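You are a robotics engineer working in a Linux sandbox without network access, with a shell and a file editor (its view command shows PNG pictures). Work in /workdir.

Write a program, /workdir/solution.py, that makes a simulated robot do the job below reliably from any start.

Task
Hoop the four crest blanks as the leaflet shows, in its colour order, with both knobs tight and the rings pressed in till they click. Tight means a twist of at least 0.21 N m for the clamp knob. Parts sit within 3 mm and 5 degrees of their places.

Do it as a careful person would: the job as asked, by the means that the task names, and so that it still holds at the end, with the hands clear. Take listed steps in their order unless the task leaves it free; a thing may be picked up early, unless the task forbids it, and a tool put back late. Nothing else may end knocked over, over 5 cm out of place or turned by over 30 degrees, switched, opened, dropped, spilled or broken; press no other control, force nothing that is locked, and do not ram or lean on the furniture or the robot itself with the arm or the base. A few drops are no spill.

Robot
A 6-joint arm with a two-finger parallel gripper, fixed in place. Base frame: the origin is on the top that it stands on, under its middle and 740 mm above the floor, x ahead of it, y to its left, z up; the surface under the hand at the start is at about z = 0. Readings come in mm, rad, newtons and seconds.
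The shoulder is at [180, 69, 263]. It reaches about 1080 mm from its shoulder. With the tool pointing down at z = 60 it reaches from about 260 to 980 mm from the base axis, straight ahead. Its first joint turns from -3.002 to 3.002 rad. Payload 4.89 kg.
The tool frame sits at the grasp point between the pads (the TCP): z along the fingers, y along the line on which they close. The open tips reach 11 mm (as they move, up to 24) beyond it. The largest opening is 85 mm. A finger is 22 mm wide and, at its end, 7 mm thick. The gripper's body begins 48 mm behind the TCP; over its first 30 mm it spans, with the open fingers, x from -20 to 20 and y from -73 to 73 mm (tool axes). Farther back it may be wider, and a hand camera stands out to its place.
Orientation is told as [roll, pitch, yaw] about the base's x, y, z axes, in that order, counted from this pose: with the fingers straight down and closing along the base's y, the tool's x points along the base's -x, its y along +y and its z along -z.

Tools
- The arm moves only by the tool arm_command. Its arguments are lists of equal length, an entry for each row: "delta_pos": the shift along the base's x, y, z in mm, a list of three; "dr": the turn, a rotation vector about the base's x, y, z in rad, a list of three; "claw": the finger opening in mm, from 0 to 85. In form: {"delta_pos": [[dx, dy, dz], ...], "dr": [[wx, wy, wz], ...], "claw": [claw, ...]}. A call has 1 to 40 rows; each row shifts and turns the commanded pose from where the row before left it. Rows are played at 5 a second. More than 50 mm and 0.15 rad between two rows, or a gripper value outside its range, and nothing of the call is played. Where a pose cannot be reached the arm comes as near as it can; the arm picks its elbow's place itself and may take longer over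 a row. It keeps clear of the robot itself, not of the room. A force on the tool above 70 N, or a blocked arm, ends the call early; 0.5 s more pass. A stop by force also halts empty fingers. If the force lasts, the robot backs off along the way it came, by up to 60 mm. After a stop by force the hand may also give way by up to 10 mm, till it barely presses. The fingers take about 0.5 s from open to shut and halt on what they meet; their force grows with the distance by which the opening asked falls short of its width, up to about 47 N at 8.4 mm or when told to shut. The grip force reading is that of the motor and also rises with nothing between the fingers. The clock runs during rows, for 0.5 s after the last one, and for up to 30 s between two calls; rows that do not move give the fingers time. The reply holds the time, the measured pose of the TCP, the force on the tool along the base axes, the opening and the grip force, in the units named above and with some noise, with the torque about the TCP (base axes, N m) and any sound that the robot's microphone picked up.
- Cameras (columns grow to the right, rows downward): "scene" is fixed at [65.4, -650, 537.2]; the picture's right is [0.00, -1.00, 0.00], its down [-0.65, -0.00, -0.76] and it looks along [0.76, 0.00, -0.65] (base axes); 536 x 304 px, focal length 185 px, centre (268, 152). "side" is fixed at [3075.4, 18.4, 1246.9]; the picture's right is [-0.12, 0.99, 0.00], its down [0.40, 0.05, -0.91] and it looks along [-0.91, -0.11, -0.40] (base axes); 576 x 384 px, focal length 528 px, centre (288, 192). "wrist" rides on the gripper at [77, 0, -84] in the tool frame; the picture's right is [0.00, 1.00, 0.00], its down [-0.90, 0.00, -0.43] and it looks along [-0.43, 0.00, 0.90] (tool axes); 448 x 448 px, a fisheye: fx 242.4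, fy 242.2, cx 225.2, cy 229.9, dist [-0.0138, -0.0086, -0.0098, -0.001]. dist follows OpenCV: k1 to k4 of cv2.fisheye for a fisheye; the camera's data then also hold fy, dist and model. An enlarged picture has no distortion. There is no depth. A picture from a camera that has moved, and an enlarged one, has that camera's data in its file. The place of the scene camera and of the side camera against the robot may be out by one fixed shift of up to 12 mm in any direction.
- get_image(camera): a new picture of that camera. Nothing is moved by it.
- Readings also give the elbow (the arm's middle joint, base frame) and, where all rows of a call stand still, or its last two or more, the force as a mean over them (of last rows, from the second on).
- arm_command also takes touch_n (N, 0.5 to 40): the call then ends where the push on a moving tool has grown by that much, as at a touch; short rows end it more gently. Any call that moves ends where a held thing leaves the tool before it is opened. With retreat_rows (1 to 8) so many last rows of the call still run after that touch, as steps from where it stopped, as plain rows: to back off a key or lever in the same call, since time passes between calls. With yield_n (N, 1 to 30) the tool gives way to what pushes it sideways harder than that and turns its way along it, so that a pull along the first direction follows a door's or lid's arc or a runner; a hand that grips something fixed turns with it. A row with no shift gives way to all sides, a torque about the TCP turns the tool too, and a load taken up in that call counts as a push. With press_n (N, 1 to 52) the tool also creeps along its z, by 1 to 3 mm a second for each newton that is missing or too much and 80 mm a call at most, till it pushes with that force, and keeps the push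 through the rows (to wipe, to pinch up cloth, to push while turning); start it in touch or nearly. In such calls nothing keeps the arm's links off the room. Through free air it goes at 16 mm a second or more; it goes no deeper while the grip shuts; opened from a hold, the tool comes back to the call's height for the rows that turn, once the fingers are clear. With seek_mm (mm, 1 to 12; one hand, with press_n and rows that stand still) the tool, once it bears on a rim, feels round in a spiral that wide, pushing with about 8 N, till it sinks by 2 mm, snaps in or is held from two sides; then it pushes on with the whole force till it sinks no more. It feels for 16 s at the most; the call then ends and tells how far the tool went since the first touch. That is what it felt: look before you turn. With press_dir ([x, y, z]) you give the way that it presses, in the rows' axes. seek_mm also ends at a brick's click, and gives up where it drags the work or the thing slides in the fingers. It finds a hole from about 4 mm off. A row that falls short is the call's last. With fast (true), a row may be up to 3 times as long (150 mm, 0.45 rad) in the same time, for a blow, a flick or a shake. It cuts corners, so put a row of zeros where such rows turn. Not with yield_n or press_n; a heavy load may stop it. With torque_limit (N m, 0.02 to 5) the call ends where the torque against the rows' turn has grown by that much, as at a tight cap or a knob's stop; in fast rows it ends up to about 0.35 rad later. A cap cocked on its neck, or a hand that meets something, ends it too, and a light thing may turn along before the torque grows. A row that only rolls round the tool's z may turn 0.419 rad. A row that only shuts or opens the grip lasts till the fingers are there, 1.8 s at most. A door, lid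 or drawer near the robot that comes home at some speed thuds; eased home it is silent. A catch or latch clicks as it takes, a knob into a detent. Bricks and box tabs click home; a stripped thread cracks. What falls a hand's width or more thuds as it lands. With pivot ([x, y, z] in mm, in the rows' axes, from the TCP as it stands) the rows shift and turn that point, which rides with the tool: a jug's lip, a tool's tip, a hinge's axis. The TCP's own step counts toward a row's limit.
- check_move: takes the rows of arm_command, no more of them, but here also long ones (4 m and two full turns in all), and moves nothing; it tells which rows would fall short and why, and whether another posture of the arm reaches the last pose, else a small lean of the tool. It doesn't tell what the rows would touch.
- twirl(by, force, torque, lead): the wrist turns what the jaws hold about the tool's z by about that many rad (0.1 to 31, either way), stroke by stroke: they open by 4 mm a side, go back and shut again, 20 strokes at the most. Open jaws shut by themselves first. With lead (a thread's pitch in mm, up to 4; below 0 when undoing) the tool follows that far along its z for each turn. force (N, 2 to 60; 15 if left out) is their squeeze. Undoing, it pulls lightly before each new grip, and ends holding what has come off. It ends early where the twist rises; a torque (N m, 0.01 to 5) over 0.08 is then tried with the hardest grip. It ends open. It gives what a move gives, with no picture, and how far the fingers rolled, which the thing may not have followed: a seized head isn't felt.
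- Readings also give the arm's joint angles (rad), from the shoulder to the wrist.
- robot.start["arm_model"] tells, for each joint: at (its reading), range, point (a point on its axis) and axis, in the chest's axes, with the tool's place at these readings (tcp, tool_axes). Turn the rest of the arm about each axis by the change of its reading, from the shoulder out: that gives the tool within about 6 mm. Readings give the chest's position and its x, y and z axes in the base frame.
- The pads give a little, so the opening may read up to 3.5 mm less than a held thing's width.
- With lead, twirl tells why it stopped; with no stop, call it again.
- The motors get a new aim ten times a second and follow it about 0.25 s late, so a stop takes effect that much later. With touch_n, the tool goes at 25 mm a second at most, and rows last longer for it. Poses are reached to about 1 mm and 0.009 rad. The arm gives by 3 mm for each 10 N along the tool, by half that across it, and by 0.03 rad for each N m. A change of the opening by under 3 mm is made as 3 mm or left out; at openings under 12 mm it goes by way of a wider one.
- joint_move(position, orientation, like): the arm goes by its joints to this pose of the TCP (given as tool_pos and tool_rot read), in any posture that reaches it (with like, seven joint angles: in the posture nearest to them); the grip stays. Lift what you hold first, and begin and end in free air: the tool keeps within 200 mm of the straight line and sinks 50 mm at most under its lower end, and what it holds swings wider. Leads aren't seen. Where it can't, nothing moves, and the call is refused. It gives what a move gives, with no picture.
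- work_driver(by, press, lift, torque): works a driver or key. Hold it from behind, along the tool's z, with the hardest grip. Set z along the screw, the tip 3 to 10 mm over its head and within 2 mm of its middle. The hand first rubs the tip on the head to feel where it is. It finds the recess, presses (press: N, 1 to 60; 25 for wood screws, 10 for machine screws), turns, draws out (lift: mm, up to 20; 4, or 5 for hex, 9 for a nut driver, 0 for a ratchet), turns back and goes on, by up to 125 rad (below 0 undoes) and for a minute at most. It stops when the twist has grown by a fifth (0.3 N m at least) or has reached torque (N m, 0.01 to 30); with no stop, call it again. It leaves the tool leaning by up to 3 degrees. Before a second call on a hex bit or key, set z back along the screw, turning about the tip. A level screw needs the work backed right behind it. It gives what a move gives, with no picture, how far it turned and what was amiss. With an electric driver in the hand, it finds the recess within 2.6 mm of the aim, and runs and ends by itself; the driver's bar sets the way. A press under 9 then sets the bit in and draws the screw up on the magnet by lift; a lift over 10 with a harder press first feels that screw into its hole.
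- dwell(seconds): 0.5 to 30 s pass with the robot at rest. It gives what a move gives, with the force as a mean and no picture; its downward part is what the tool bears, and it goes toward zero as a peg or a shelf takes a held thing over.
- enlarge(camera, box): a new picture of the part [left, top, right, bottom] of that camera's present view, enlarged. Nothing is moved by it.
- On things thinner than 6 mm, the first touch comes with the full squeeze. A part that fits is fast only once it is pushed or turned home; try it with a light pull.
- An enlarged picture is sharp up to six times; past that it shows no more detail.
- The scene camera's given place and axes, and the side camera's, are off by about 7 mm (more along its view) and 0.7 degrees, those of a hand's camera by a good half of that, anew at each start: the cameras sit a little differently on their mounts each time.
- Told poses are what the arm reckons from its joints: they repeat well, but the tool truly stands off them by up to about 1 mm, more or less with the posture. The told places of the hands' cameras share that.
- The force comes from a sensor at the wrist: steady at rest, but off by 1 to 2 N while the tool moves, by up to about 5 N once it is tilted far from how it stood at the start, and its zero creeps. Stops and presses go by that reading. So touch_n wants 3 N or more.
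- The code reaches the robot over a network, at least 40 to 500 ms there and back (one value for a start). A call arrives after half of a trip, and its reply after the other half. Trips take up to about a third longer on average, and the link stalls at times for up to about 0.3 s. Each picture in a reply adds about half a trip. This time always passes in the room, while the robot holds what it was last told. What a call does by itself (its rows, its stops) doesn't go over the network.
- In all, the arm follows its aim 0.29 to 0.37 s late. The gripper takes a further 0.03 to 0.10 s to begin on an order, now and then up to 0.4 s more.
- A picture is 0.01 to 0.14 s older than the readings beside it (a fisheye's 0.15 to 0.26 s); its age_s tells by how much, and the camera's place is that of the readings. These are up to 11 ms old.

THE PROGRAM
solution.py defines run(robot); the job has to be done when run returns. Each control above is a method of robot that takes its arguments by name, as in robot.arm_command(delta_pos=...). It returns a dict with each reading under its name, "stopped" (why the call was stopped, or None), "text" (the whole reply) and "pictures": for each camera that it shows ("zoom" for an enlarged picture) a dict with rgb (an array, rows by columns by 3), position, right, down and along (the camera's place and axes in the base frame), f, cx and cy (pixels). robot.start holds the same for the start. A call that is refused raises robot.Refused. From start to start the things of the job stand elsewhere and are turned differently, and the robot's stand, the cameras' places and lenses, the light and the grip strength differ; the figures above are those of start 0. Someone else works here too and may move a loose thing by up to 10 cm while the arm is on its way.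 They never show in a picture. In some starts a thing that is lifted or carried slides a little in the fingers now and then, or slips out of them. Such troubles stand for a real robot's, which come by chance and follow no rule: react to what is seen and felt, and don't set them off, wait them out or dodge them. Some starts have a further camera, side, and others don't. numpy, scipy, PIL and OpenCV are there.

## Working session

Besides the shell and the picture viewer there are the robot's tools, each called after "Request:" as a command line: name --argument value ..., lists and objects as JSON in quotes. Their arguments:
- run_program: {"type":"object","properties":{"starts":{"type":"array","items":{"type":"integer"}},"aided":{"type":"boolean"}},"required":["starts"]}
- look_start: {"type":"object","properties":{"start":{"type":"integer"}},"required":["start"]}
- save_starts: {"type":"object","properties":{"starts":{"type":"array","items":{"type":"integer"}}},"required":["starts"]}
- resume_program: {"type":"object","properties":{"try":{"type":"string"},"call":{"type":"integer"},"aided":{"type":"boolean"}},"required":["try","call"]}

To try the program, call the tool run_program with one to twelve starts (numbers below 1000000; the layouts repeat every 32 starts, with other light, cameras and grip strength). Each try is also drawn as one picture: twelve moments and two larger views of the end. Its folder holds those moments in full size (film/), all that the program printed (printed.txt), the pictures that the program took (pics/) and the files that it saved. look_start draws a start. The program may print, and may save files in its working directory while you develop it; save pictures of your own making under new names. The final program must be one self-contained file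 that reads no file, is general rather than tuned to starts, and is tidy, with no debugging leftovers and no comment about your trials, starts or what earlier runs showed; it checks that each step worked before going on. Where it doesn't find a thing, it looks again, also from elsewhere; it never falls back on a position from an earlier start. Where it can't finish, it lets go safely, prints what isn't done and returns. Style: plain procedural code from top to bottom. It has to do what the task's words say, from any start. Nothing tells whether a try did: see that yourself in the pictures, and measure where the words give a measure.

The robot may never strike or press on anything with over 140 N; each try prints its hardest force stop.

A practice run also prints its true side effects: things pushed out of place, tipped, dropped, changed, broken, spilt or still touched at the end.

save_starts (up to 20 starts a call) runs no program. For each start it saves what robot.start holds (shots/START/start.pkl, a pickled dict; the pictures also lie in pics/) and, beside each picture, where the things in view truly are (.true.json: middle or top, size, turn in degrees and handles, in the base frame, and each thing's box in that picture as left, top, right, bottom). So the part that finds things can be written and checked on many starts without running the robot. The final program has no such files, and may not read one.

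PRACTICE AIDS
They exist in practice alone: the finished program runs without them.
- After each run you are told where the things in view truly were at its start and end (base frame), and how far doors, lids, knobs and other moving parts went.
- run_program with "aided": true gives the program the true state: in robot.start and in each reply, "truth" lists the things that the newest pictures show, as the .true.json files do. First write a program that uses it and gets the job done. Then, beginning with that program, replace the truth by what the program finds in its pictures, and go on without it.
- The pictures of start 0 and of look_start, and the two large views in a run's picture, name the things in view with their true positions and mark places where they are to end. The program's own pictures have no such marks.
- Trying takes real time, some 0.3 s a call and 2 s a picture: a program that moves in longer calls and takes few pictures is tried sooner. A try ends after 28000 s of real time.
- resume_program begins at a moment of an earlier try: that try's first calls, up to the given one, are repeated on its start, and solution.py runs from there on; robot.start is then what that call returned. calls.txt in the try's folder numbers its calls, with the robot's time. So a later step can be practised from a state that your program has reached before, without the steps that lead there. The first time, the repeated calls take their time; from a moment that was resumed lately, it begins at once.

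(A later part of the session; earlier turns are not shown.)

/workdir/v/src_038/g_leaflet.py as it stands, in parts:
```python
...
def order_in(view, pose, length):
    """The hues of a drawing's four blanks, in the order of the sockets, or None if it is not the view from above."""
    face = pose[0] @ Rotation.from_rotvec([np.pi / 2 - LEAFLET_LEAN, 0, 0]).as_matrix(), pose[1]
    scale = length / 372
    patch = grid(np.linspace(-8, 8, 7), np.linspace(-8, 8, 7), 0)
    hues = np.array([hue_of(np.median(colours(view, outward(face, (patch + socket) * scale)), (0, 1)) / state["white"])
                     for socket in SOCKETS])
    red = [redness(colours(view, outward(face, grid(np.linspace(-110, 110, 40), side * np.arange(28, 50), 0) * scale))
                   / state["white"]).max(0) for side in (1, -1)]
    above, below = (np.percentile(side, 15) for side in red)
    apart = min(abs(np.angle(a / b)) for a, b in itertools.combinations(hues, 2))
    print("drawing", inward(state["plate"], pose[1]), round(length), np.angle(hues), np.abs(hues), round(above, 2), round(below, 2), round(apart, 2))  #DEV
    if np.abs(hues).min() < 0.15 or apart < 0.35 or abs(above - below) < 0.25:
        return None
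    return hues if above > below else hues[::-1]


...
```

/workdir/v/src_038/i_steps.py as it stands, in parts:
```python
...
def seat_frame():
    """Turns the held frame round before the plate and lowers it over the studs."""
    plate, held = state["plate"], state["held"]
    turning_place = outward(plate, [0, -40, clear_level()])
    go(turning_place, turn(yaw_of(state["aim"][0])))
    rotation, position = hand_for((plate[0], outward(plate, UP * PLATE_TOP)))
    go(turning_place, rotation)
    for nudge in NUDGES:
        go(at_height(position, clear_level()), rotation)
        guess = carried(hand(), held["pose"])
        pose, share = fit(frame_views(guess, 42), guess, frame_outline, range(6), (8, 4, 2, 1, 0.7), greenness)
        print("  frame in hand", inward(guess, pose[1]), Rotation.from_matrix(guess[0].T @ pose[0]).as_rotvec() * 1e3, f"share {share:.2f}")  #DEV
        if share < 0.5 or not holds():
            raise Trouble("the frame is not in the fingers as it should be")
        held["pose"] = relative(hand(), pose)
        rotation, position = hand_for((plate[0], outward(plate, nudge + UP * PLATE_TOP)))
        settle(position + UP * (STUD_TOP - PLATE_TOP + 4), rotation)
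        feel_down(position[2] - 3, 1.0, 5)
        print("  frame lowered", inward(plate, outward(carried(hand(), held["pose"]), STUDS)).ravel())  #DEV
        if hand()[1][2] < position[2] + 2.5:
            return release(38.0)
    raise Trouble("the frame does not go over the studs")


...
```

```bash
cd /workdir && sed -i 's/abs(above - below) < 0.25/abs(above - below) < 0.42/' src/g_leaflet.py && sed -i 's/if hand()\[1\]\[2\] < position\[2\] + 2.5:/if hand()[1][2] < position[2] + 4:/' src/i_steps.py && ./final.sh && python3 lint.py; wc solution.py; cp -r src v/src_039; grep -n "DEV\|truth\|open(" solution.py; sed -n 1,420p solution.py
```

```text
unused top ['run']
undefined top side
undefined top x
undefined top y
undefined top z
long lines 0 120 lines 1488
keys {'shoulder': 4, 'pivot': 12, 'claw': 12, 'now': 15, 'empty': 2, 'plate': 26, 'home': 2, 'misses': 3, 'held': 24, 'lens': 4, 'looks': 2, 'robot': 2, 'leaflet': 2, 'bias': 2, 'white': 6, 'loose': 10, 'order': 3, 'links': 4, 'mount': 3, 'last': 6, 'sockets': 3, 'aim': 30, 'aside': 5, 'clutter': 3, 'frame': 4, 'placed': 11}
 1488  8777 70820 solution.py
"""Hoops four crest blanks: frame onto the plate, two knobs, backings, blanks in the leaflet's order, rings.

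Lengths are in mm and angles in rad. A pose is a pair (rotation matrix, position). The plate's and the
frame's own axes have x along them, y toward the fence and z up. A hand's yaw points from its camera to
its fingers.
"""
import contextlib
import itertools

import cv2
import numpy as np
from scipy import ndimage
from scipy.optimize import least_squares
from scipy.spatial.transform import Rotation

UP = np.array([0.0, 0.0, 1.0])
WRIST_LENGTH, WRIST_LINK, WRIST_NEAREST, ELBOW_BACK = 242.0, 100.0, 290.0, 30.0
FOREARM_ASIDE, CLEAR_HEIGHT = 127.0, 45.0
HAND_CORNERS = [(x, side * y, z) for side in (1, -1)
                for x, y, z in ((20, 73, 40), (-20, 73, 40), (-105, 25, 70), (11, 40, -20), (-11, 40, -20))]

PLATE_TOP, STUD_TOP, FENCE_TOP = 12.0, 25.0, 20.0
STUDS = [np.array([x, 12.0, 0.0]) for x in (-168.0, 168.0)]
SOCKETS = [np.array([x, 0.0, 0.0]) for x in (-102.0, -34.0, 34.0, 102.0)]
FRAME_THICK, COLLAR_TOP = 5.0, 15.0
FLOOR = PLATE_TOP + FRAME_THICK
POST_TOP, RING_TOP, KNOB_TOP = 19.0, 37.0, 39.0
KNOB_TORQUE, THREAD_PITCH = 0.3, 1.25
NUDGES = [0.7 * np.array([x, y, 0])
          for x, y in ((0, 0), (-1, 0), (1, 0), (0.5, 0.9), (0.5, -0.9), (-0.5, 0.9), (-0.5, -0.9),
                       (2, 0), (-2, 0), (1.5, 0.9), (1.5, -0.9), (-1.5, 0.9), (-1.5, -0.9))]
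TRIES = 8
LEAFLET_LEAN, DRAWING_HEIGHT, LEAFLET_ROOM = np.radians(30), 59.0, 20.0

# Round parts. rests: the heights that one may lie at, the usual one first. rims: the radii that show from afar.
# edges: each with its radius, its depth under the top, and between which facings toward the eye it shows.
# face: the band of radii that has its colour. hold: how far under its top it is held, and how far up the fingers.
# claw: the opening asked to hold it. seat: the height of its top once it is fitted.
PARTS = {
    "knob": {"width": 31.5, "height": 22.0, "rests": (0.0, PLATE_TOP, FLOOR), "rims": (15.3,), "flutes": 1.05,
             "edges": ((4.27, 0, -1, 1), (15.5, 0, -1, -0.3), (15.5, 0, 0.25, 1),
                       (16.0, 0.75, -0.3, 1), (15.9, 18, 0.2, 1)),
             "face": (6, 13), "hold": (6.0, 7.0), "claw": 20.0, "seat": KNOB_TOP},
    "backing": {"width": 44.0, "height": 2.0, "rests": (POST_TOP, 0.0, 10.0), "rims": (22.0,), "flutes": 0,
                "edges": ((21.85, 0, -1, 1), (21.75, 2, 0.2, 1)),
                "face": (0, 19.5), "hold": (1.0, 3.5), "claw": 40.0, "seat": FLOOR + 2},
    "blank": {"width": 44.0, "height": 3.0, "rests": (POST_TOP, 0.0, 10.0), "rims": (22.0,), "flutes": 0,
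              "edges": ((19.5, 0, -1, 1), (21.9, 0, -1, 1), (21.9, 3, 0.2, 1)),
              "face": (0, 17), "hold": (1.5, 4.0), "claw": 40.0, "seat": FLOOR + 5},
    "ring": {"width": 52.0, "height": 15.0, "rests": (0.0, PLATE_TOP), "rims": (18.2, 25.0), "flutes": 0,
             "edges": ((18.2, 0, -1, 1), (18.3, 15, -1, -0.2)),
             "face": (19.5, 23.5), "hold": (4.0, 4.0), "claw": 44.0, "seat": RING_TOP},
}

state = {}


class Trouble(Exception):
    """A step that can't be finished."""


# ---------------------------------------------------------------- geometry

def wrap(angle):
    return (angle + np.pi) % (2 * np.pi) - np.pi


def unit(vector):
    return vector / np.linalg.norm(vector, axis=-1, keepdims=True)


def turn(yaw):
    return Rotation.from_rotvec(UP * yaw).as_matrix()


def yaw_of(rotation):
    return np.arctan2(rotation[1, 0] - rotation[0, 1], rotation[0, 0] + rotation[1, 1])


def lean_of(rotation):
    """The rotation vector, in the turned axes, of the tilt that is left when the yaw is taken out."""
    return Rotation.from_matrix(turn(-yaw_of(rotation)) @ rotation).as_rotvec()


def leaning(yaw, angle):
    """A hand's rotation with the fingers pointing forward by this angle, and closing level."""
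    return turn(yaw) @ Rotation.from_rotvec([0, -angle, 0]).as_matrix()


def tilt_of(rotation):
    return np.arccos(np.clip(rotation[2, 2], -1, 1))


def at_height(point, z):
    return np.array([point[0], point[1], z], float)


def gap(a, b):
    return np.hypot(a[0] - b[0], a[1] - b[1])


def outward(pose, points):
    return np.asarray(points, float) @ pose[0].T + pose[1]


def inward(pose, points):
    return (np.asarray(points, float) - pose[1]) @ pose[0]


def relative(pose, other):
    """The other pose in this one's axes."""
    return pose[0].T @ other[0], inward(pose, other[1])


def carried(pose, other):
    """The pose in the room of one that is given in this one's axes."""
    return pose[0] @ other[0], outward(pose, other[1])


def grid(xs, ys, z):
    x, y = np.meshgrid(xs, ys)
    return np.stack([x, y, np.full(x.shape, float(z))], -1)


def tip_reach(opening):
    """How far the finger tips stand beyond the TCP."""
    return np.sqrt(57.0 ** 2 - (opening / 2 - 5) ** 2) - 32.9


# ---------------------------------------------------------------- moving

def call(control, **arguments):
    try:
        return getattr(state["robot"], control)(**arguments)
    except state["robot"].Refused as refusal:
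        raise Trouble(refusal) from refusal


def read_arm(model):
    """Takes the place of the first joint and the arm's measures from the robot's own model."""
    points = np.array(model["point"], float)
    local = (points - points[0]) @ turn(model["at"][0])
    state["pivot"] = points[0]
    state["aside"] = local[6, 1]
    state["links"] = [np.linalg.norm((local[b] - local[a])[[0, 2]]) for a, b in ((2, 3), (3, 4))]
    state["shoulder"] = state["now"]["chest position"][2]


def hand():
    return Rotation.from_euler("xyz", state["now"]["tool_rot"]).as_matrix(), np.array(state["now"]["tool_pos"], float)


def heading(point):
    """The first joint's angle that puts the hand over this point."""
    x, y = (point - state["pivot"])[:2]
    return np.arctan2(y, x) - np.arcsin(min(1.0, state["aside"] / np.hypot(x, y)))


def farthest(z):
    """How far from the first joint the hand gets at this height, pointing down."""
    above = z + WRIST_LENGTH - state["shoulder"]
    return np.hypot(np.sqrt((sum(state["links"]) - 8) ** 2 - above ** 2) + WRIST_LINK, state["aside"])


def nearest(z):
    """How near it may come at this height without the elbow going back toward the wall."""
    upper, fore = state["links"]
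    under_elbow = min(fore, state["shoulder"] + upper - z - WRIST_LENGTH)
    return max(WRIST_NEAREST, np.hypot(np.sqrt(fore ** 2 - under_elbow ** 2) + WRIST_LINK - ELBOW_BACK, state["aside"]))


def between(point, least, most):
    """The point, moved toward or away from the first joint until its distance lies between these."""
    away = at_height(point - state["pivot"], 0)
    return at_height(state["pivot"] + unit(away) * np.clip(np.linalg.norm(away), least, most), point[2])


def within_reach(point):
    return between(point, nearest(point[2]) + 10, farthest(point[2]) - 15)


def reachable(position, rotation):
    wrist = position + WRIST_LENGTH * rotation[:, 2]
    most = farthest(wrist[2] - WRIST_LENGTH) - WRIST_LINK * (1 - rotation[2, 2]) - 6
    return WRIST_NEAREST < gap(wrist, state["pivot"]) < most and abs(wrap(yaw_of(rotation) - heading(wrist))) < 2.65


def leaflet_room(points):
    """How far these points are from the leaflet; below zero under its slope."""
    x, y, z = np.moveaxis(inward(state["leaflet"], points), -1, 0)
    sin, cos = np.sin(LEAFLET_LEAN), np.cos(LEAFLET_LEAN)
    beyond = np.stack([np.abs(x) - 212, z * sin - y * cos, y * sin + z * cos - 306])
    return np.linalg.norm(np.maximum(beyond, 0), axis=0) + np.minimum(beyond.max(0), 0)


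def arm_room(position, rotation):
    """How far the arm's links and the hand's corners stay from the leaflet with the hand at this pose."""
    wrist = position + WRIST_LENGTH * rotation[:, 2]
    aside = turn(heading(wrist))[:, 1]
    knuckle = wrist - WRIST_LINK * unit(np.cross(aside, rotation[:, 2]))
    shoulder = at_height(state["pivot"], state["shoulder"]) + state["aside"] * aside
    (upper, fore), span = state["links"], np.linalg.norm(knuckle - shoulder)
    bend = np.arccos(min(1.0, (upper ** 2 + span ** 2 - fore ** 2) / (2 * upper * span)))
    elbow = shoulder + upper * Rotation.from_rotvec(-bend * aside).apply(unit(knuckle - shoulder))
    joints = [shoulder, elbow, elbow - FOREARM_ASIDE * aside, knuckle - (FOREARM_ASIDE + 20) * aside,
              knuckle, wrist, position + 100 * rotation[:, 2]]
    chain = np.c_[joints, [50, 52, 45, 40, 40, 40, 40]]
    balls = np.linspace(chain[:-1], chain[1:], 20)
    corners = outward((rotation, position), HAND_CORNERS)
    return min((leaflet_room(balls[..., :3]) - balls[..., 3]).min(), leaflet_room(corners).min())


def play(shifts, turns, **options):
    """Plays rows and keeps track of the commanded pose; after a stop that is the measured one."""
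    for first in range(0, len(shifts), 40):
        shift, spin = np.array(shifts[first:first + 40], float), np.array(turns[first:first + 40], float)
        reply = call("arm_command", delta_pos=shift.tolist(), dr=spin.tolist(),
                     claw=[float(state["claw"])] * len(shift), **options)
        state["now"] = reply
        rotation, position = state["aim"]
        for step in spin:
            rotation = Rotation.from_rotvec(step).as_matrix() @ rotation
        state["aim"] = rotation, position + shift.sum(0)
        if reply["stopped"] or "press_n" in options or "out of reach" in reply["text"]:
            state["aim"] = hand()
            break
    return reply


def rows_through(poses, step, turn_step):
    """The shifts and turns that lead round the base through these poses, the way that the last joint allows."""
    joints = state["now"]["joint angles"]
    facing, wound = joints[0], joints[0] - joints[6]
    yaw_from = wound + wrap(yaw_of(state["aim"][0]) - wound)
    shifts, turns = [], []
    for (start_rotation, start), (rotation, position) in zip([state["aim"]] + poses, poses):
        facing += wrap(heading(position + WRIST_LENGTH * rotation[:, 2]) - facing)
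        yaw_to = facing + wrap(yaw_of(rotation) - facing)
        lean_from, lean_to = lean_of(start_rotation), lean_of(rotation)
        a, b = (complex(*(point - state["pivot"])[:2]) for point in (start, position))
        length = np.linalg.norm([abs(b) - abs(a), np.angle(b / a) * max(abs(a), abs(b)), position[2] - start[2]])
        angle = abs(yaw_to - yaw_from) + np.linalg.norm(lean_to - lean_from)
        parts = np.linspace(0, 1, int(max(1, np.ceil(length / step), np.ceil(angle / turn_step))) + 1)
        places = (abs(a) + parts * (abs(b) - abs(a))) * np.exp(1j * (np.angle(a) + parts * np.angle(b / a)))
        rotations = (Rotation.from_rotvec(np.outer(yaw_from + parts * (yaw_to - yaw_from), UP))
                     * Rotation.from_rotvec(lean_from + np.outer(parts, lean_to - lean_from)))
        shifts.append(np.diff(np.stack([places.real, places.imag, parts * (position[2] - start[2])], 1), axis=0))
        turns.append((rotations[1:] * rotations[:-1].inv()).as_rotvec())
        yaw_from = yaw_to
    return np.vstack(shifts), np.vstack(turns)


def move(position, rotation=None, step=45.0, **options):
    """Moves to the pose. With no options, it lets the arm settle there and takes a stop for trouble."""
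    rows = rows_through([(state["aim"][0] if rotation is None else rotation, position)], step, 0.14)
    reply = play(*(np.vstack([part, np.zeros((0 if options else 2, 3))]) for part in rows), **options)
    if not options:
        if reply["stopped"] and state["held"] is None and "left the tool" in reply["stopped"]:
            return move(position, rotation, step)
        if reply["stopped"]:
            raise Trouble(reply["stopped"])
        askew, off = relative(state["aim"], hand())
        if np.abs(off).max() > 1.2 or Rotation.from_matrix(askew).magnitude() > 0.015:
            state["aim"] = hand()
    return reply


def go(position, rotation=None):
    """A move that has to arrive."""
    rotation = state["aim"][0] if rotation is None else rotation
    for _ in range(3):
        move(position, rotation)
        askew, off = relative((rotation, position), hand())
        if np.linalg.norm(off) < 2.2 and Rotation.from_matrix(askew).magnitude() < 0.02:
            return
    raise Trouble("the hand did not get to " + str(np.round(position)))


def settle(position, rotation):
    """Goes to the pose as closely as the arm's steps of a millimetre allow."""
    go(position, rotation)
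    short = (position - hand()[1]) * [1, 1, 0]
    if np.abs(short).max() > 0.7:
        move(state["aim"][1] + np.round(0.8 * short))


def feel_down(z, step, force):
    """Lowers the hand to this height at most. Tells whether it touched something."""
    stopped = move(at_height(state["aim"][1], z), step=step, touch_n=force)["stopped"]
    if stopped and "force" not in stopped:
        raise Trouble(stopped)
    return bool(stopped)


def rise(z):
    if state["aim"][1][2] < z - 0.5:
        move(at_height(state["aim"][1], z))


def clear_level():
    """The height of the TCP at which the hand and what it holds pass over everything on the table."""
    if state["held"] is None:
        return CLEAR_HEIGHT + 30
    return CLEAR_HEIGHT + state["held"]["below"]


def open_space(point):
    """The nearest place that is well clear of the leaflet and of both ends of the arm's reach."""
    if state["plate"] is not None:
        point = outward(state["plate"], np.minimum(inward(state["plate"], point), [np.inf, 60, np.inf]))
    return between(point, 390, 870)


def route(position, rotation):
    """The poses that lead over the things on the table to this one; the hand turns only in open space."""
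    start_rotation, start = state["aim"]
    start = at_height(start, max(start[2], clear_level()))
    poses = [(start_rotation, start)]
    if gap(start, position) > 30 or Rotation.from_matrix(rotation @ start_rotation.T).magnitude() > 0.2:
        poses += [(start_rotation, open_space(start)), (rotation, open_space(position))]
    return poses + [(rotation, position)]


def travel(position, rotation):
    for way_rotation, way_point in route(position, rotation)[:-1]:
        if min(np.linalg.norm(way_point - point) for point in (state["aim"][1], position)) > 3:
            move(way_point, way_rotation)
    go(position, rotation)


def can_reach(position, rotation):
    """Asks the arm whether it can travel to above this pose and go down to it, with a little to spare."""
    position = position + 4 * unit(position - open_space(position) + 1e-6 * UP)
    poses = route(at_height(position, clear_level()), rotation) + [(rotation, position)]
    shifts, turns = rows_through(poses, 150, 0.45)
    return "fall short" not in call("check_move", delta_pos=shifts.tolist(), dr=turns.tolist(),
                                    claw=[state["claw"]] * len(shifts))["text"]


def stand_at(point, rotation):
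    """Goes to the nearest place in reach to look from; it leaves the table by way of open space."""
    point = within_reach(point)
    if state["aim"][1][2] < 150:
        rise(clear_level())
        way_point = open_space(state["aim"][1])
        if gap(way_point, state["aim"][1]) > 3:
            move(way_point)
    move(point, rotation)


def set_claw(opening):
    state["claw"] = opening
    return play(np.zeros((3, 3)), np.zeros((3, 3)))


# ---------------------------------------------------------------- pictures

def corrected(picture, mount):
    """The picture with the camera's place and axes set right by the error of its mount."""
    axes = np.array([picture["right"], picture["down"], picture["along"]], float)
    view = dict(picture)
    view["eye"] = np.asarray(picture["position"], float) + mount[:3] @ axes
    view["axes"] = Rotation.from_rotvec(-mount[3:]).as_matrix() @ axes
    return view


def project(view, points):
    x, y, z = np.moveaxis((points - view["eye"]) @ view["axes"].T, -1, 0)
    if view.get("dist") is None:
        z = np.maximum(z, 1e-3)
        return np.stack([view["cx"] + view["f"] * x / z, view["cy"] + view["f"] * y / z], -1)
    side = np.hypot(x, y) + 1e-9
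    angle = np.minimum(np.arctan2(side, z), 1.3)
    bent = angle * (1 + sum(k * angle ** (2 * i + 2) for i, k in enumerate(view["dist"]))) / side
    return np.stack([view["cx"] + view["f"] * x * bent, view["cy"] + view["fy"] * y * bent], -1)


def behind_hand(view, points):
    """Which of these points the gripper hides from its own camera."""
    eye = inward(view["hand"], view["eye"])
    ray = inward(view["hand"], points) - eye
    half, tip = view["opening"] / 2, -tip_reach(view["opening"])
    boxes = [((-21, -75, 51), (21, 75, 83))]
    for side in (1, -1):
        for x, inner, outer, low, high in ((12, half - 0.3, half + 8, tip - 0.5, tip + 40),
                                           (14, half + 4, half + 18, tip + 24, 30),
                                           (20, half - 1, 75, tip + 42, 40), (20, half / 2 + 2, 75, 38, 51)):
            boxes.append(((-x, min(side * inner, side * outer), low), (x, max(side * inner, side * outer), high)))
    hidden = np.zeros(ray.shape[:-1], bool)
    ray = np.where(np.abs(ray) < 1e-6, 1e-6, ray)
    for low, high in boxes:
        a, b = (np.array(low) - eye) / ray, (np.array(high) - eye) / ray
        enter, leave = np.minimum(a, b).max(-1), np.maximum(a, b).min(-1)
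        hidden |= (enter < leave) & (enter < 1) & (leave > 0)
    return hidden


def in_sight(view, points):
    pixels = project(view, points)
    rows, columns = view["rgb"].shape[:2]
    inside = (pixels > 1).all(-1) & (pixels[..., 0] < columns - 2) & (pixels[..., 1] < rows - 2)
    if view.get("dist") is not None:
        inside &= np.hypot(pixels[..., 0] - view["cx"], pixels[..., 1] - view["cy"]) < 0.97 * view["f"]
    return inside & ~behind_hand(view, points)


def colours(view, points):
    """The picture's colours at a two-dimensional array of points in the room."""
    pixels = project(view, points).astype(np.float32)
    return cv2.remap(view["rgb"].astype(np.float32), pixels[..., 0], pixels[..., 1], cv2.INTER_LINEAR,
                     borderMode=cv2.BORDER_REPLICATE)


def seen_at(eye, point, z):
    """The point at this height that lies behind or before the given one for the eye."""
    return point + (eye - point) * (z - point[..., 2:]) / (eye[2] - point[..., 2:])


def as_view(picture):
    view = corrected(picture, state["mount"])
```

Request:
run_program --starts '[16,17,18,19,20,21]'

```text
start 16: the program ran to its end; ended at 847 s after 391 calls; force stops 0; side effects: none; picture: runs/039_start16/film.png
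truly, at the start (base frame, mm): crest frame middle [251.0, -537.0, 15.0], turned 111.0 degrees; backing disc middle [508.0, -780.0, 20.0], turned 92.0 degrees; crest blank middle [380.0, -161.0, 21.0], turned 101.0 degrees; backing disc middle [433.0, -783.0, 20.0], turned 92.0 degrees; crest blank middle [527.0, -132.0, 21.0], turned 101.0 degrees; backing disc middle [358.0, -786.0, 20.0], turned 92.0 degrees; crest blank middle [307.0, -175.0, 21.0], turned 101.0 degrees; backing disc middle [283.0, -789.0, 20.0], turned 92.0 degrees; crest blank middle [454.0, -147.0, 21.0], turned 101.0 degrees; clamp knob middle [378.0, -917.0, 11.0], turned 177.0 degrees; clamp knob middle [338.0, -243.0, 11.0], turned 87.0 degrees; hoop ring middle [495.0, -561.0, 7.0], turned -89.0 degrees; hoop ring middle [457.0, -653.0, 7.0], turned 138.0 degrees; hoop ring middle [487.0, -301.0, 7.0], turned -79.0 degrees; hoop ring middle [461.0, -435.0, 7.0], turned -62.0 degrees; frame rest middle [265.0, -500.0, 6.0], turned 90.0 degrees
truly, at the end (base frame, mm): crest frame middle [375.0, -499.0, 20.0], turned 90.0 degrees; backing disc middle [374.0, -398.0, 18.0], turned 71.0 degrees; crest blank middle [376.0, -601.0, 21.0], turned 59.0 degrees; backing disc middle [375.0, -533.0, 18.0], turned 77.0 degrees; crest blank middle [375.0, -534.0, 21.0], turned 43.0 degrees; backing disc middle [376.0, -601.0, 18.0], turned 80.0 degrees; crest blank middle [375.0, -465.0, 21.0], turned 73.0 degrees; backing disc middle [375.0, -465.0, 18.0], turned 86.0 degrees; crest blank middle [374.0, -397.0, 21.0], turned 50.0 degrees; clamp knob middle [363.0, -668.0, 28.0], turned -157.0 degrees; clamp knob middle [363.0, -332.0, 28.0], turned 18.0 degrees; hoop ring middle [375.0,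 -533.0, 30.0], turned -116.0 degrees; hoop ring middle [375.0, -601.0, 30.0], turned 74.0 degrees; hoop ring middle [374.0, -397.0, 30.0], turned -120.0 degrees; hoop ring middle [375.0, -465.0, 30.0], turned -118.0 degrees; frame rest middle [265.0, -500.0, 6.0], turned 90.0 degrees

start 17: the program ran to its end; ended at 986 s after 414 calls; force stops 0; side effects: none; picture: runs/039_start17/film.png
truly, at the start (base frame, mm): crest frame middle [139.0, 559.0, 8.0], turned -88.0 degrees; backing disc middle [371.0, 220.0, 20.0], turned 97.0 degrees; crest blank middle [253.0, 914.0, 21.0], turned 65.0 degrees; backing disc middle [296.0, 211.0, 20.0], turned 97.0 degrees; crest blank middle [389.0, 851.0, 21.0], turned 65.0 degrees; backing disc middle [222.0, 203.0, 20.0], turned 97.0 degrees; crest blank middle [185.0, 945.0, 21.0], turned 65.0 degrees; backing disc middle [147.0, 194.0, 20.0], turned 97.0 degrees; crest blank middle [321.0, 882.0, 21.0], turned 65.0 degrees; clamp knob middle [409.0, 408.0, 11.0], turned 2.0 degrees; clamp knob middle [476.0, 835.0, 11.0], turned 142.0 degrees; hoop ring middle [267.0, 321.0, 7.0], turned 176.0 degrees; hoop ring middle [435.0, 709.0, 7.0], turned 0.0 degrees; hoop ring middle [432.0, 518.0, 7.0], turned -131.0 degrees; hoop ring middle [537.0, 577.0, 7.0], turned -126.0 degrees; hooping leaflet middle [-27.0, 639.0, 133.0], turned 95.0 degrees
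truly, at the end (base frame, mm): crest frame middle [325.0, 551.0, 20.0], turned 90.0 degrees; backing disc middle [325.0, 449.0, 18.0], turned 171.0 degrees; crest blank middle [325.0, 448.0, 21.0], turned 84.0 degrees; backing disc middle [324.0, 517.0, 18.0], turned 170.0 degrees; crest blank middle [325.0, 517.0, 21.0], turned 96.0 degrees; backing disc middle [324.0, 585.0, 18.0], turned 167.0 degrees; crest blank middle [324.0, 585.0, 21.0], turned 81.0 degrees; backing disc middle [325.0, 653.0, 18.0], turned 152.0 degrees; crest blank middle [325.0, 653.0, 21.0], turned 90.0 degrees; clamp knob middle [313.0, 382.0, 28.0], turned 22.0 degrees; clamp knob middle [313.0, 718.0, 28.0], turned 164.0 degrees; hoop ring middle [325.0, 517.0, 30.0], turned -131.0 degrees; hoop ring middle [325.0, 585.0, 30.0], turned 36.0 degrees; hoop ring middle [325.0, 449.0, 30.0], turned -83.0 degrees; hoop ring middle [324.0, 653.0, 30.0], turned -76.0 degrees; frame rest middle [215.0, 550.0, 6.0], turned 90.0 degrees

start 18: the program ran to its end; ended at 1258 s after 403 calls; force stops 0; side effects: none; picture: runs/039_start18/film.png
truly, at the start (base frame, mm): crest frame middle [508.0, -221.0, 16.0], turned -47.0 degrees; backing disc middle [895.0, -243.0, 20.0], turned 156.0 degrees; crest blank middle [398.0, 113.0, 21.0], turned 120.0 degrees; backing disc middle [864.0, -311.0, 20.0], turned 156.0 degrees; crest blank middle [528.0, 188.0, 21.0], turned 120.0 degrees; backing disc middle [833.0, -380.0, 20.0], turned 156.0 degrees; crest blank middle [333.0, 76.0, 21.0], turned 120.0 degrees; backing disc middle [802.0, -448.0, 20.0], turned 156.0 degrees; crest blank middle [463.0, 151.0, 21.0], turned 120.0 degrees; clamp knob middle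 [845.0, -140.0, 11.0], turned 82.0 degrees; clamp knob middle [580.0, 127.0, 11.0], turned -179.0 degrees; hoop ring middle [743.0, -95.0, 7.0], turned 131.0 degrees; hoop ring middle [777.0, 4.0, 7.0], turned -25.0 degrees; hoop ring middle [636.0, 30.0, 7.0], turned 123.0 degrees; hoop ring middle [643.0, 159.0, 7.0], turned 37.0 degrees; blank board middle [431.0, 132.0, 10.0], turned 120.0 degrees
truly, at the end (base frame, mm): crest frame middle [618.0, -88.0, 20.0], turned 135.0 degrees; backing disc middle [691.0, -160.0, 18.0], turned 145.0 degrees; crest blank middle [691.0, -160.0, 21.0], turned 79.0 degrees; backing disc middle [642.0, -113.0, 18.0], turned 142.0 degrees; crest blank middle [642.0, -113.0, 21.0], turned 70.0 degrees; backing disc middle [595.0, -64.0, 18.0], turned 145.0 degrees; crest blank middle [594.0, -65.0, 21.0], turned 89.0 degrees; backing disc middle [546.0, -16.0, 18.0], turned 150.0 degrees; crest blank middle [463.0, 151.0, 21.0], turned 120.0 degrees; clamp knob middle [729.0, -216.0, 28.0], turned 102.0 degrees; clamp knob middle [491.0, 22.0, 28.0], turned -180.0 degrees; hoop ring middle [743.0, -95.0, 7.0], turned 131.0 degrees; hoop ring middle [777.0, 4.0, 7.0], turned -25.0 degrees; hoop ring middle [636.0, 30.0, 7.0], turned 123.0 degrees; hoop ring middle [643.0, 159.0, 7.0], turned 37.0 degrees; frame rest middle [572.0, -249.0, 6.0], turned 124.0 degrees
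Stopped: no blank was found
Not done: blank 4, ring 1, ring 2, ring 3, ring 4

start 19: the program ran to its end; ended at 871 s after 399 calls; force stops 0; side effects: none; picture: runs/039_start19/film.png
truly, at the start (base frame, mm): crest frame middle [592.0, -202.0, 20.0], turned 127.0 degrees; backing disc middle [850.0, -282.0, 20.0], turned 138.0 degrees; crest blank middle [407.0, 103.0, 21.0], turned 120.0 degrees; backing disc middle [800.0, -338.0, 20.0], turned 138.0 degrees; crest blank middle [536.0, 179.0, 21.0], turned 120.0 degrees; backing disc middle [750.0, -394.0, 20.0], turned 138.0 degrees; crest blank middle [342.0, 65.0, 21.0], turned 120.0 degrees; backing disc middle [700.0, -450.0, 20.0], turned 138.0 degrees; crest blank middle [472.0, 141.0, 21.0], turned 120.0 degrees; clamp knob middle [709.0, 54.0, 11.0], turned -174.0 degrees; clamp knob middle [550.0, 81.0, 11.0], turned 144.0 degrees; hoop ring middle [805.0, -136.0, 7.0], turned -116.0 degrees; hoop ring middle [793.0, -30.0, 7.0], turned 134.0 degrees; hoop ring middle [638.0, 1.0, 7.0], turned -69.0 degrees; hoop ring middle [437.0, 279.0, 7.0], turned -140.0 degrees; blank board middle [439.0, 122.0, 10.0], turned 120.0 degrees
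truly, at the end (base frame, mm): crest frame middle [619.0, -89.0, 20.0], turned 135.0 degrees; backing disc middle [690.0, -162.0, 18.0], turned 122.0 degrees; crest blank middle [691.0, -161.0, 21.0], turned 89.0 degrees; backing disc middle [643.0, -113.0, 18.0], turned 123.0 degrees; crest blank middle [643.0, -113.0, 21.0], turned 71.0 degrees; backing disc middle [595.0, -64.0, 18.0], turned 133.0 degrees; crest blank middle [595.0, -64.0, 21.0], turned 90.0 degrees; backing disc middle [547.0, -16.0, 18.0], turned 138.0 degrees; crest blank middle [547.0, -16.0, 21.0], turned 75.0 degrees; clamp knob middle [729.0, -216.0, 28.0], turned -176.0 degrees; clamp knob middle [491.0, 22.0, 28.0], turned 110.0 degrees; hoop ring middle [691.0, -161.0, 30.0], turned -141.0 degrees; hoop ring middle [595.0, -65.0, 30.0], turned 102.0 degrees; hoop ring middle [643.0, -113.0, 30.0], turned -144.0 degrees; hoop ring middle [547.0, -16.0, 30.0], turned 155.0 degrees; blank board middle [439.0, 122.0, 10.0], turned 120.0 degrees

start 20: the program ran to its end; ended at 916 s after 398 calls; force stops 0; side effects: none; picture: runs/039_start20/film.png
truly, at the start (base frame, mm): crest frame middle [668.0, -93.0, 8.0], turned 177.0 degrees; backing disc middle [256.0, -428.0, 20.0], turned -3.0 degrees; crest blank middle [845.0, -281.0, 21.0], turned -1.0 degrees; backing disc middle [259.0, -353.0, 20.0], turned -3.0 degrees; crest blank middle [843.0, -431.0, 21.0], turned -1.0 degrees; backing disc middle [263.0, -278.0, 20.0], turned -3.0 degrees; crest blank middle [847.0, -206.0, 21.0], turned -1.0 degrees; backing disc middle [266.0, -203.0, 20.0], turned -3.0 degrees; crest blank middle [844.0, -356.0, 21.0], turned -1.0 degrees; clamp knob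 middle [142.0, -301.0, 11.0], turned 39.0 degrees; clamp knob middle [725.0, -196.0, 11.0], turned -69.0 degrees; hoop ring middle [458.0, -366.0, 7.0], turned 132.0 degrees; hoop ring middle [414.0, -455.0, 7.0], turned -30.0 degrees; hoop ring middle [541.0, -350.0, 7.0], turned -90.0 degrees; hoop ring middle [598.0, -436.0, 7.0], turned -146.0 degrees; backing board middle [261.0, -316.0, 10.0], turned -3.0 degrees
truly, at the end (base frame, mm): crest frame middle [550.0, -274.0, 20.0], turned 0.0 degrees; backing disc middle [652.0, -275.0, 18.0], turned 79.0 degrees; crest blank middle [448.0, -275.0, 21.0], turned 28.0 degrees; backing disc middle [584.0, -275.0, 18.0], turned 78.0 degrees; crest blank middle [517.0, -273.0, 21.0], turned 37.0 degrees; backing disc middle [449.0, -275.0, 18.0], turned 74.0 degrees; crest blank middle [584.0, -275.0, 21.0], turned 23.0 degrees; backing disc middle [516.0, -273.0, 18.0], turned 70.0 degrees; crest blank middle [652.0, -275.0, 21.0], turned 32.0 degrees; clamp knob middle [382.0, -263.0, 28.0], turned 102.0 degrees; clamp knob middle [718.0, -263.0, 28.0], turned -21.0 degrees; hoop ring middle [448.0, -274.0, 30.0], turned -171.0 degrees; hoop ring middle [652.0, -275.0, 30.0], turned 36.0 degrees; hoop ring middle [516.0, -274.0, 30.0], turned -15.0 degrees; hoop ring middle [584.0, -275.0, 30.0], turned -96.0 degrees; frame rest middle [520.0, -146.0, 6.0], turned -5.0 degrees

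start 21: the program ran to its end; ended at 1381 s after 444 calls; force stops 0; side effects: none; picture: runs/039_start21/film.png
truly, at the start (base frame, mm): crest frame middle [472.0, -231.0, 20.0], turned 172.0 degrees; backing disc middle [788.0, -48.0, 20.0], turned -165.0 degrees; crest blank middle [171.0, -208.0, 21.0], turned -179.0 degrees; backing disc middle [807.0, -120.0, 20.0], turned -165.0 degrees; crest blank middle [167.0, -58.0, 21.0], turned -179.0 degrees; backing disc middle [827.0, -193.0, 20.0], turned -165.0 degrees; crest blank middle [173.0, -283.0, 21.0], turned -179.0 degrees; backing disc middle [847.0, -265.0, 20.0], turned -165.0 degrees; crest blank middle [169.0, -133.0, 21.0], turned -179.0 degrees; clamp knob middle [689.0, -29.0, 11.0], turned 179.0 degrees; clamp knob middle [384.0, -63.0, 11.0], turned 53.0 degrees; hoop ring middle [661.0, -328.0, 7.0], turned 179.0 degrees; hoop ring middle [478.0, -37.0, 7.0], turned -10.0 degrees; hoop ring middle [593.0, -19.0, 7.0], turned -69.0 degrees; hoop ring middle [274.0, -7.0, 7.0], turned -178.0 degrees
truly, at the end (base frame, mm): crest frame middle [501.0, -125.0, 20.0], turned 180.0 degrees; backing disc middle [602.0, -125.0, 18.0], turned -150.0 degrees; crest blank middle [170.0, -208.0, 21.0], turned -178.0 degrees; backing disc middle [534.0, -126.0, 18.0], turned -145.0 degrees; crest blank middle [167.0, -58.0, 21.0], turned -179.0 degrees; backing disc middle [467.0, -126.0, 18.0], turned -140.0 degrees; crest blank middle [173.0, -283.0, 21.0], turned -179.0 degrees; backing disc middle [399.0, -125.0, 18.0], turned -137.0 degrees; crest blank middle [169.0, -133.0, 21.0], turned -179.0 degrees; clamp knob middle [668.0, -137.0, 28.0], turned 78.0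 degrees; clamp knob middle [332.0, -137.0, 28.0], turned 104.0 degrees; hoop ring middle [661.0, -328.0, 7.0], turned 179.0 degrees; hoop ring middle [478.0, -37.0, 7.0], turned -10.0 degrees; hoop ring middle [593.0, -19.0, 7.0], turned -69.0 degrees; hoop ring middle [274.0, -7.0, 7.0], turned -178.0 degrees; blank board middle [170.0, -171.0, 10.0], turned -179.0 degrees
Stopped: no blank where one was seen
Not done: blank 1, blank 2, blank 3, blank 4, ring 1, ring 2, ring 3, ring 4
```

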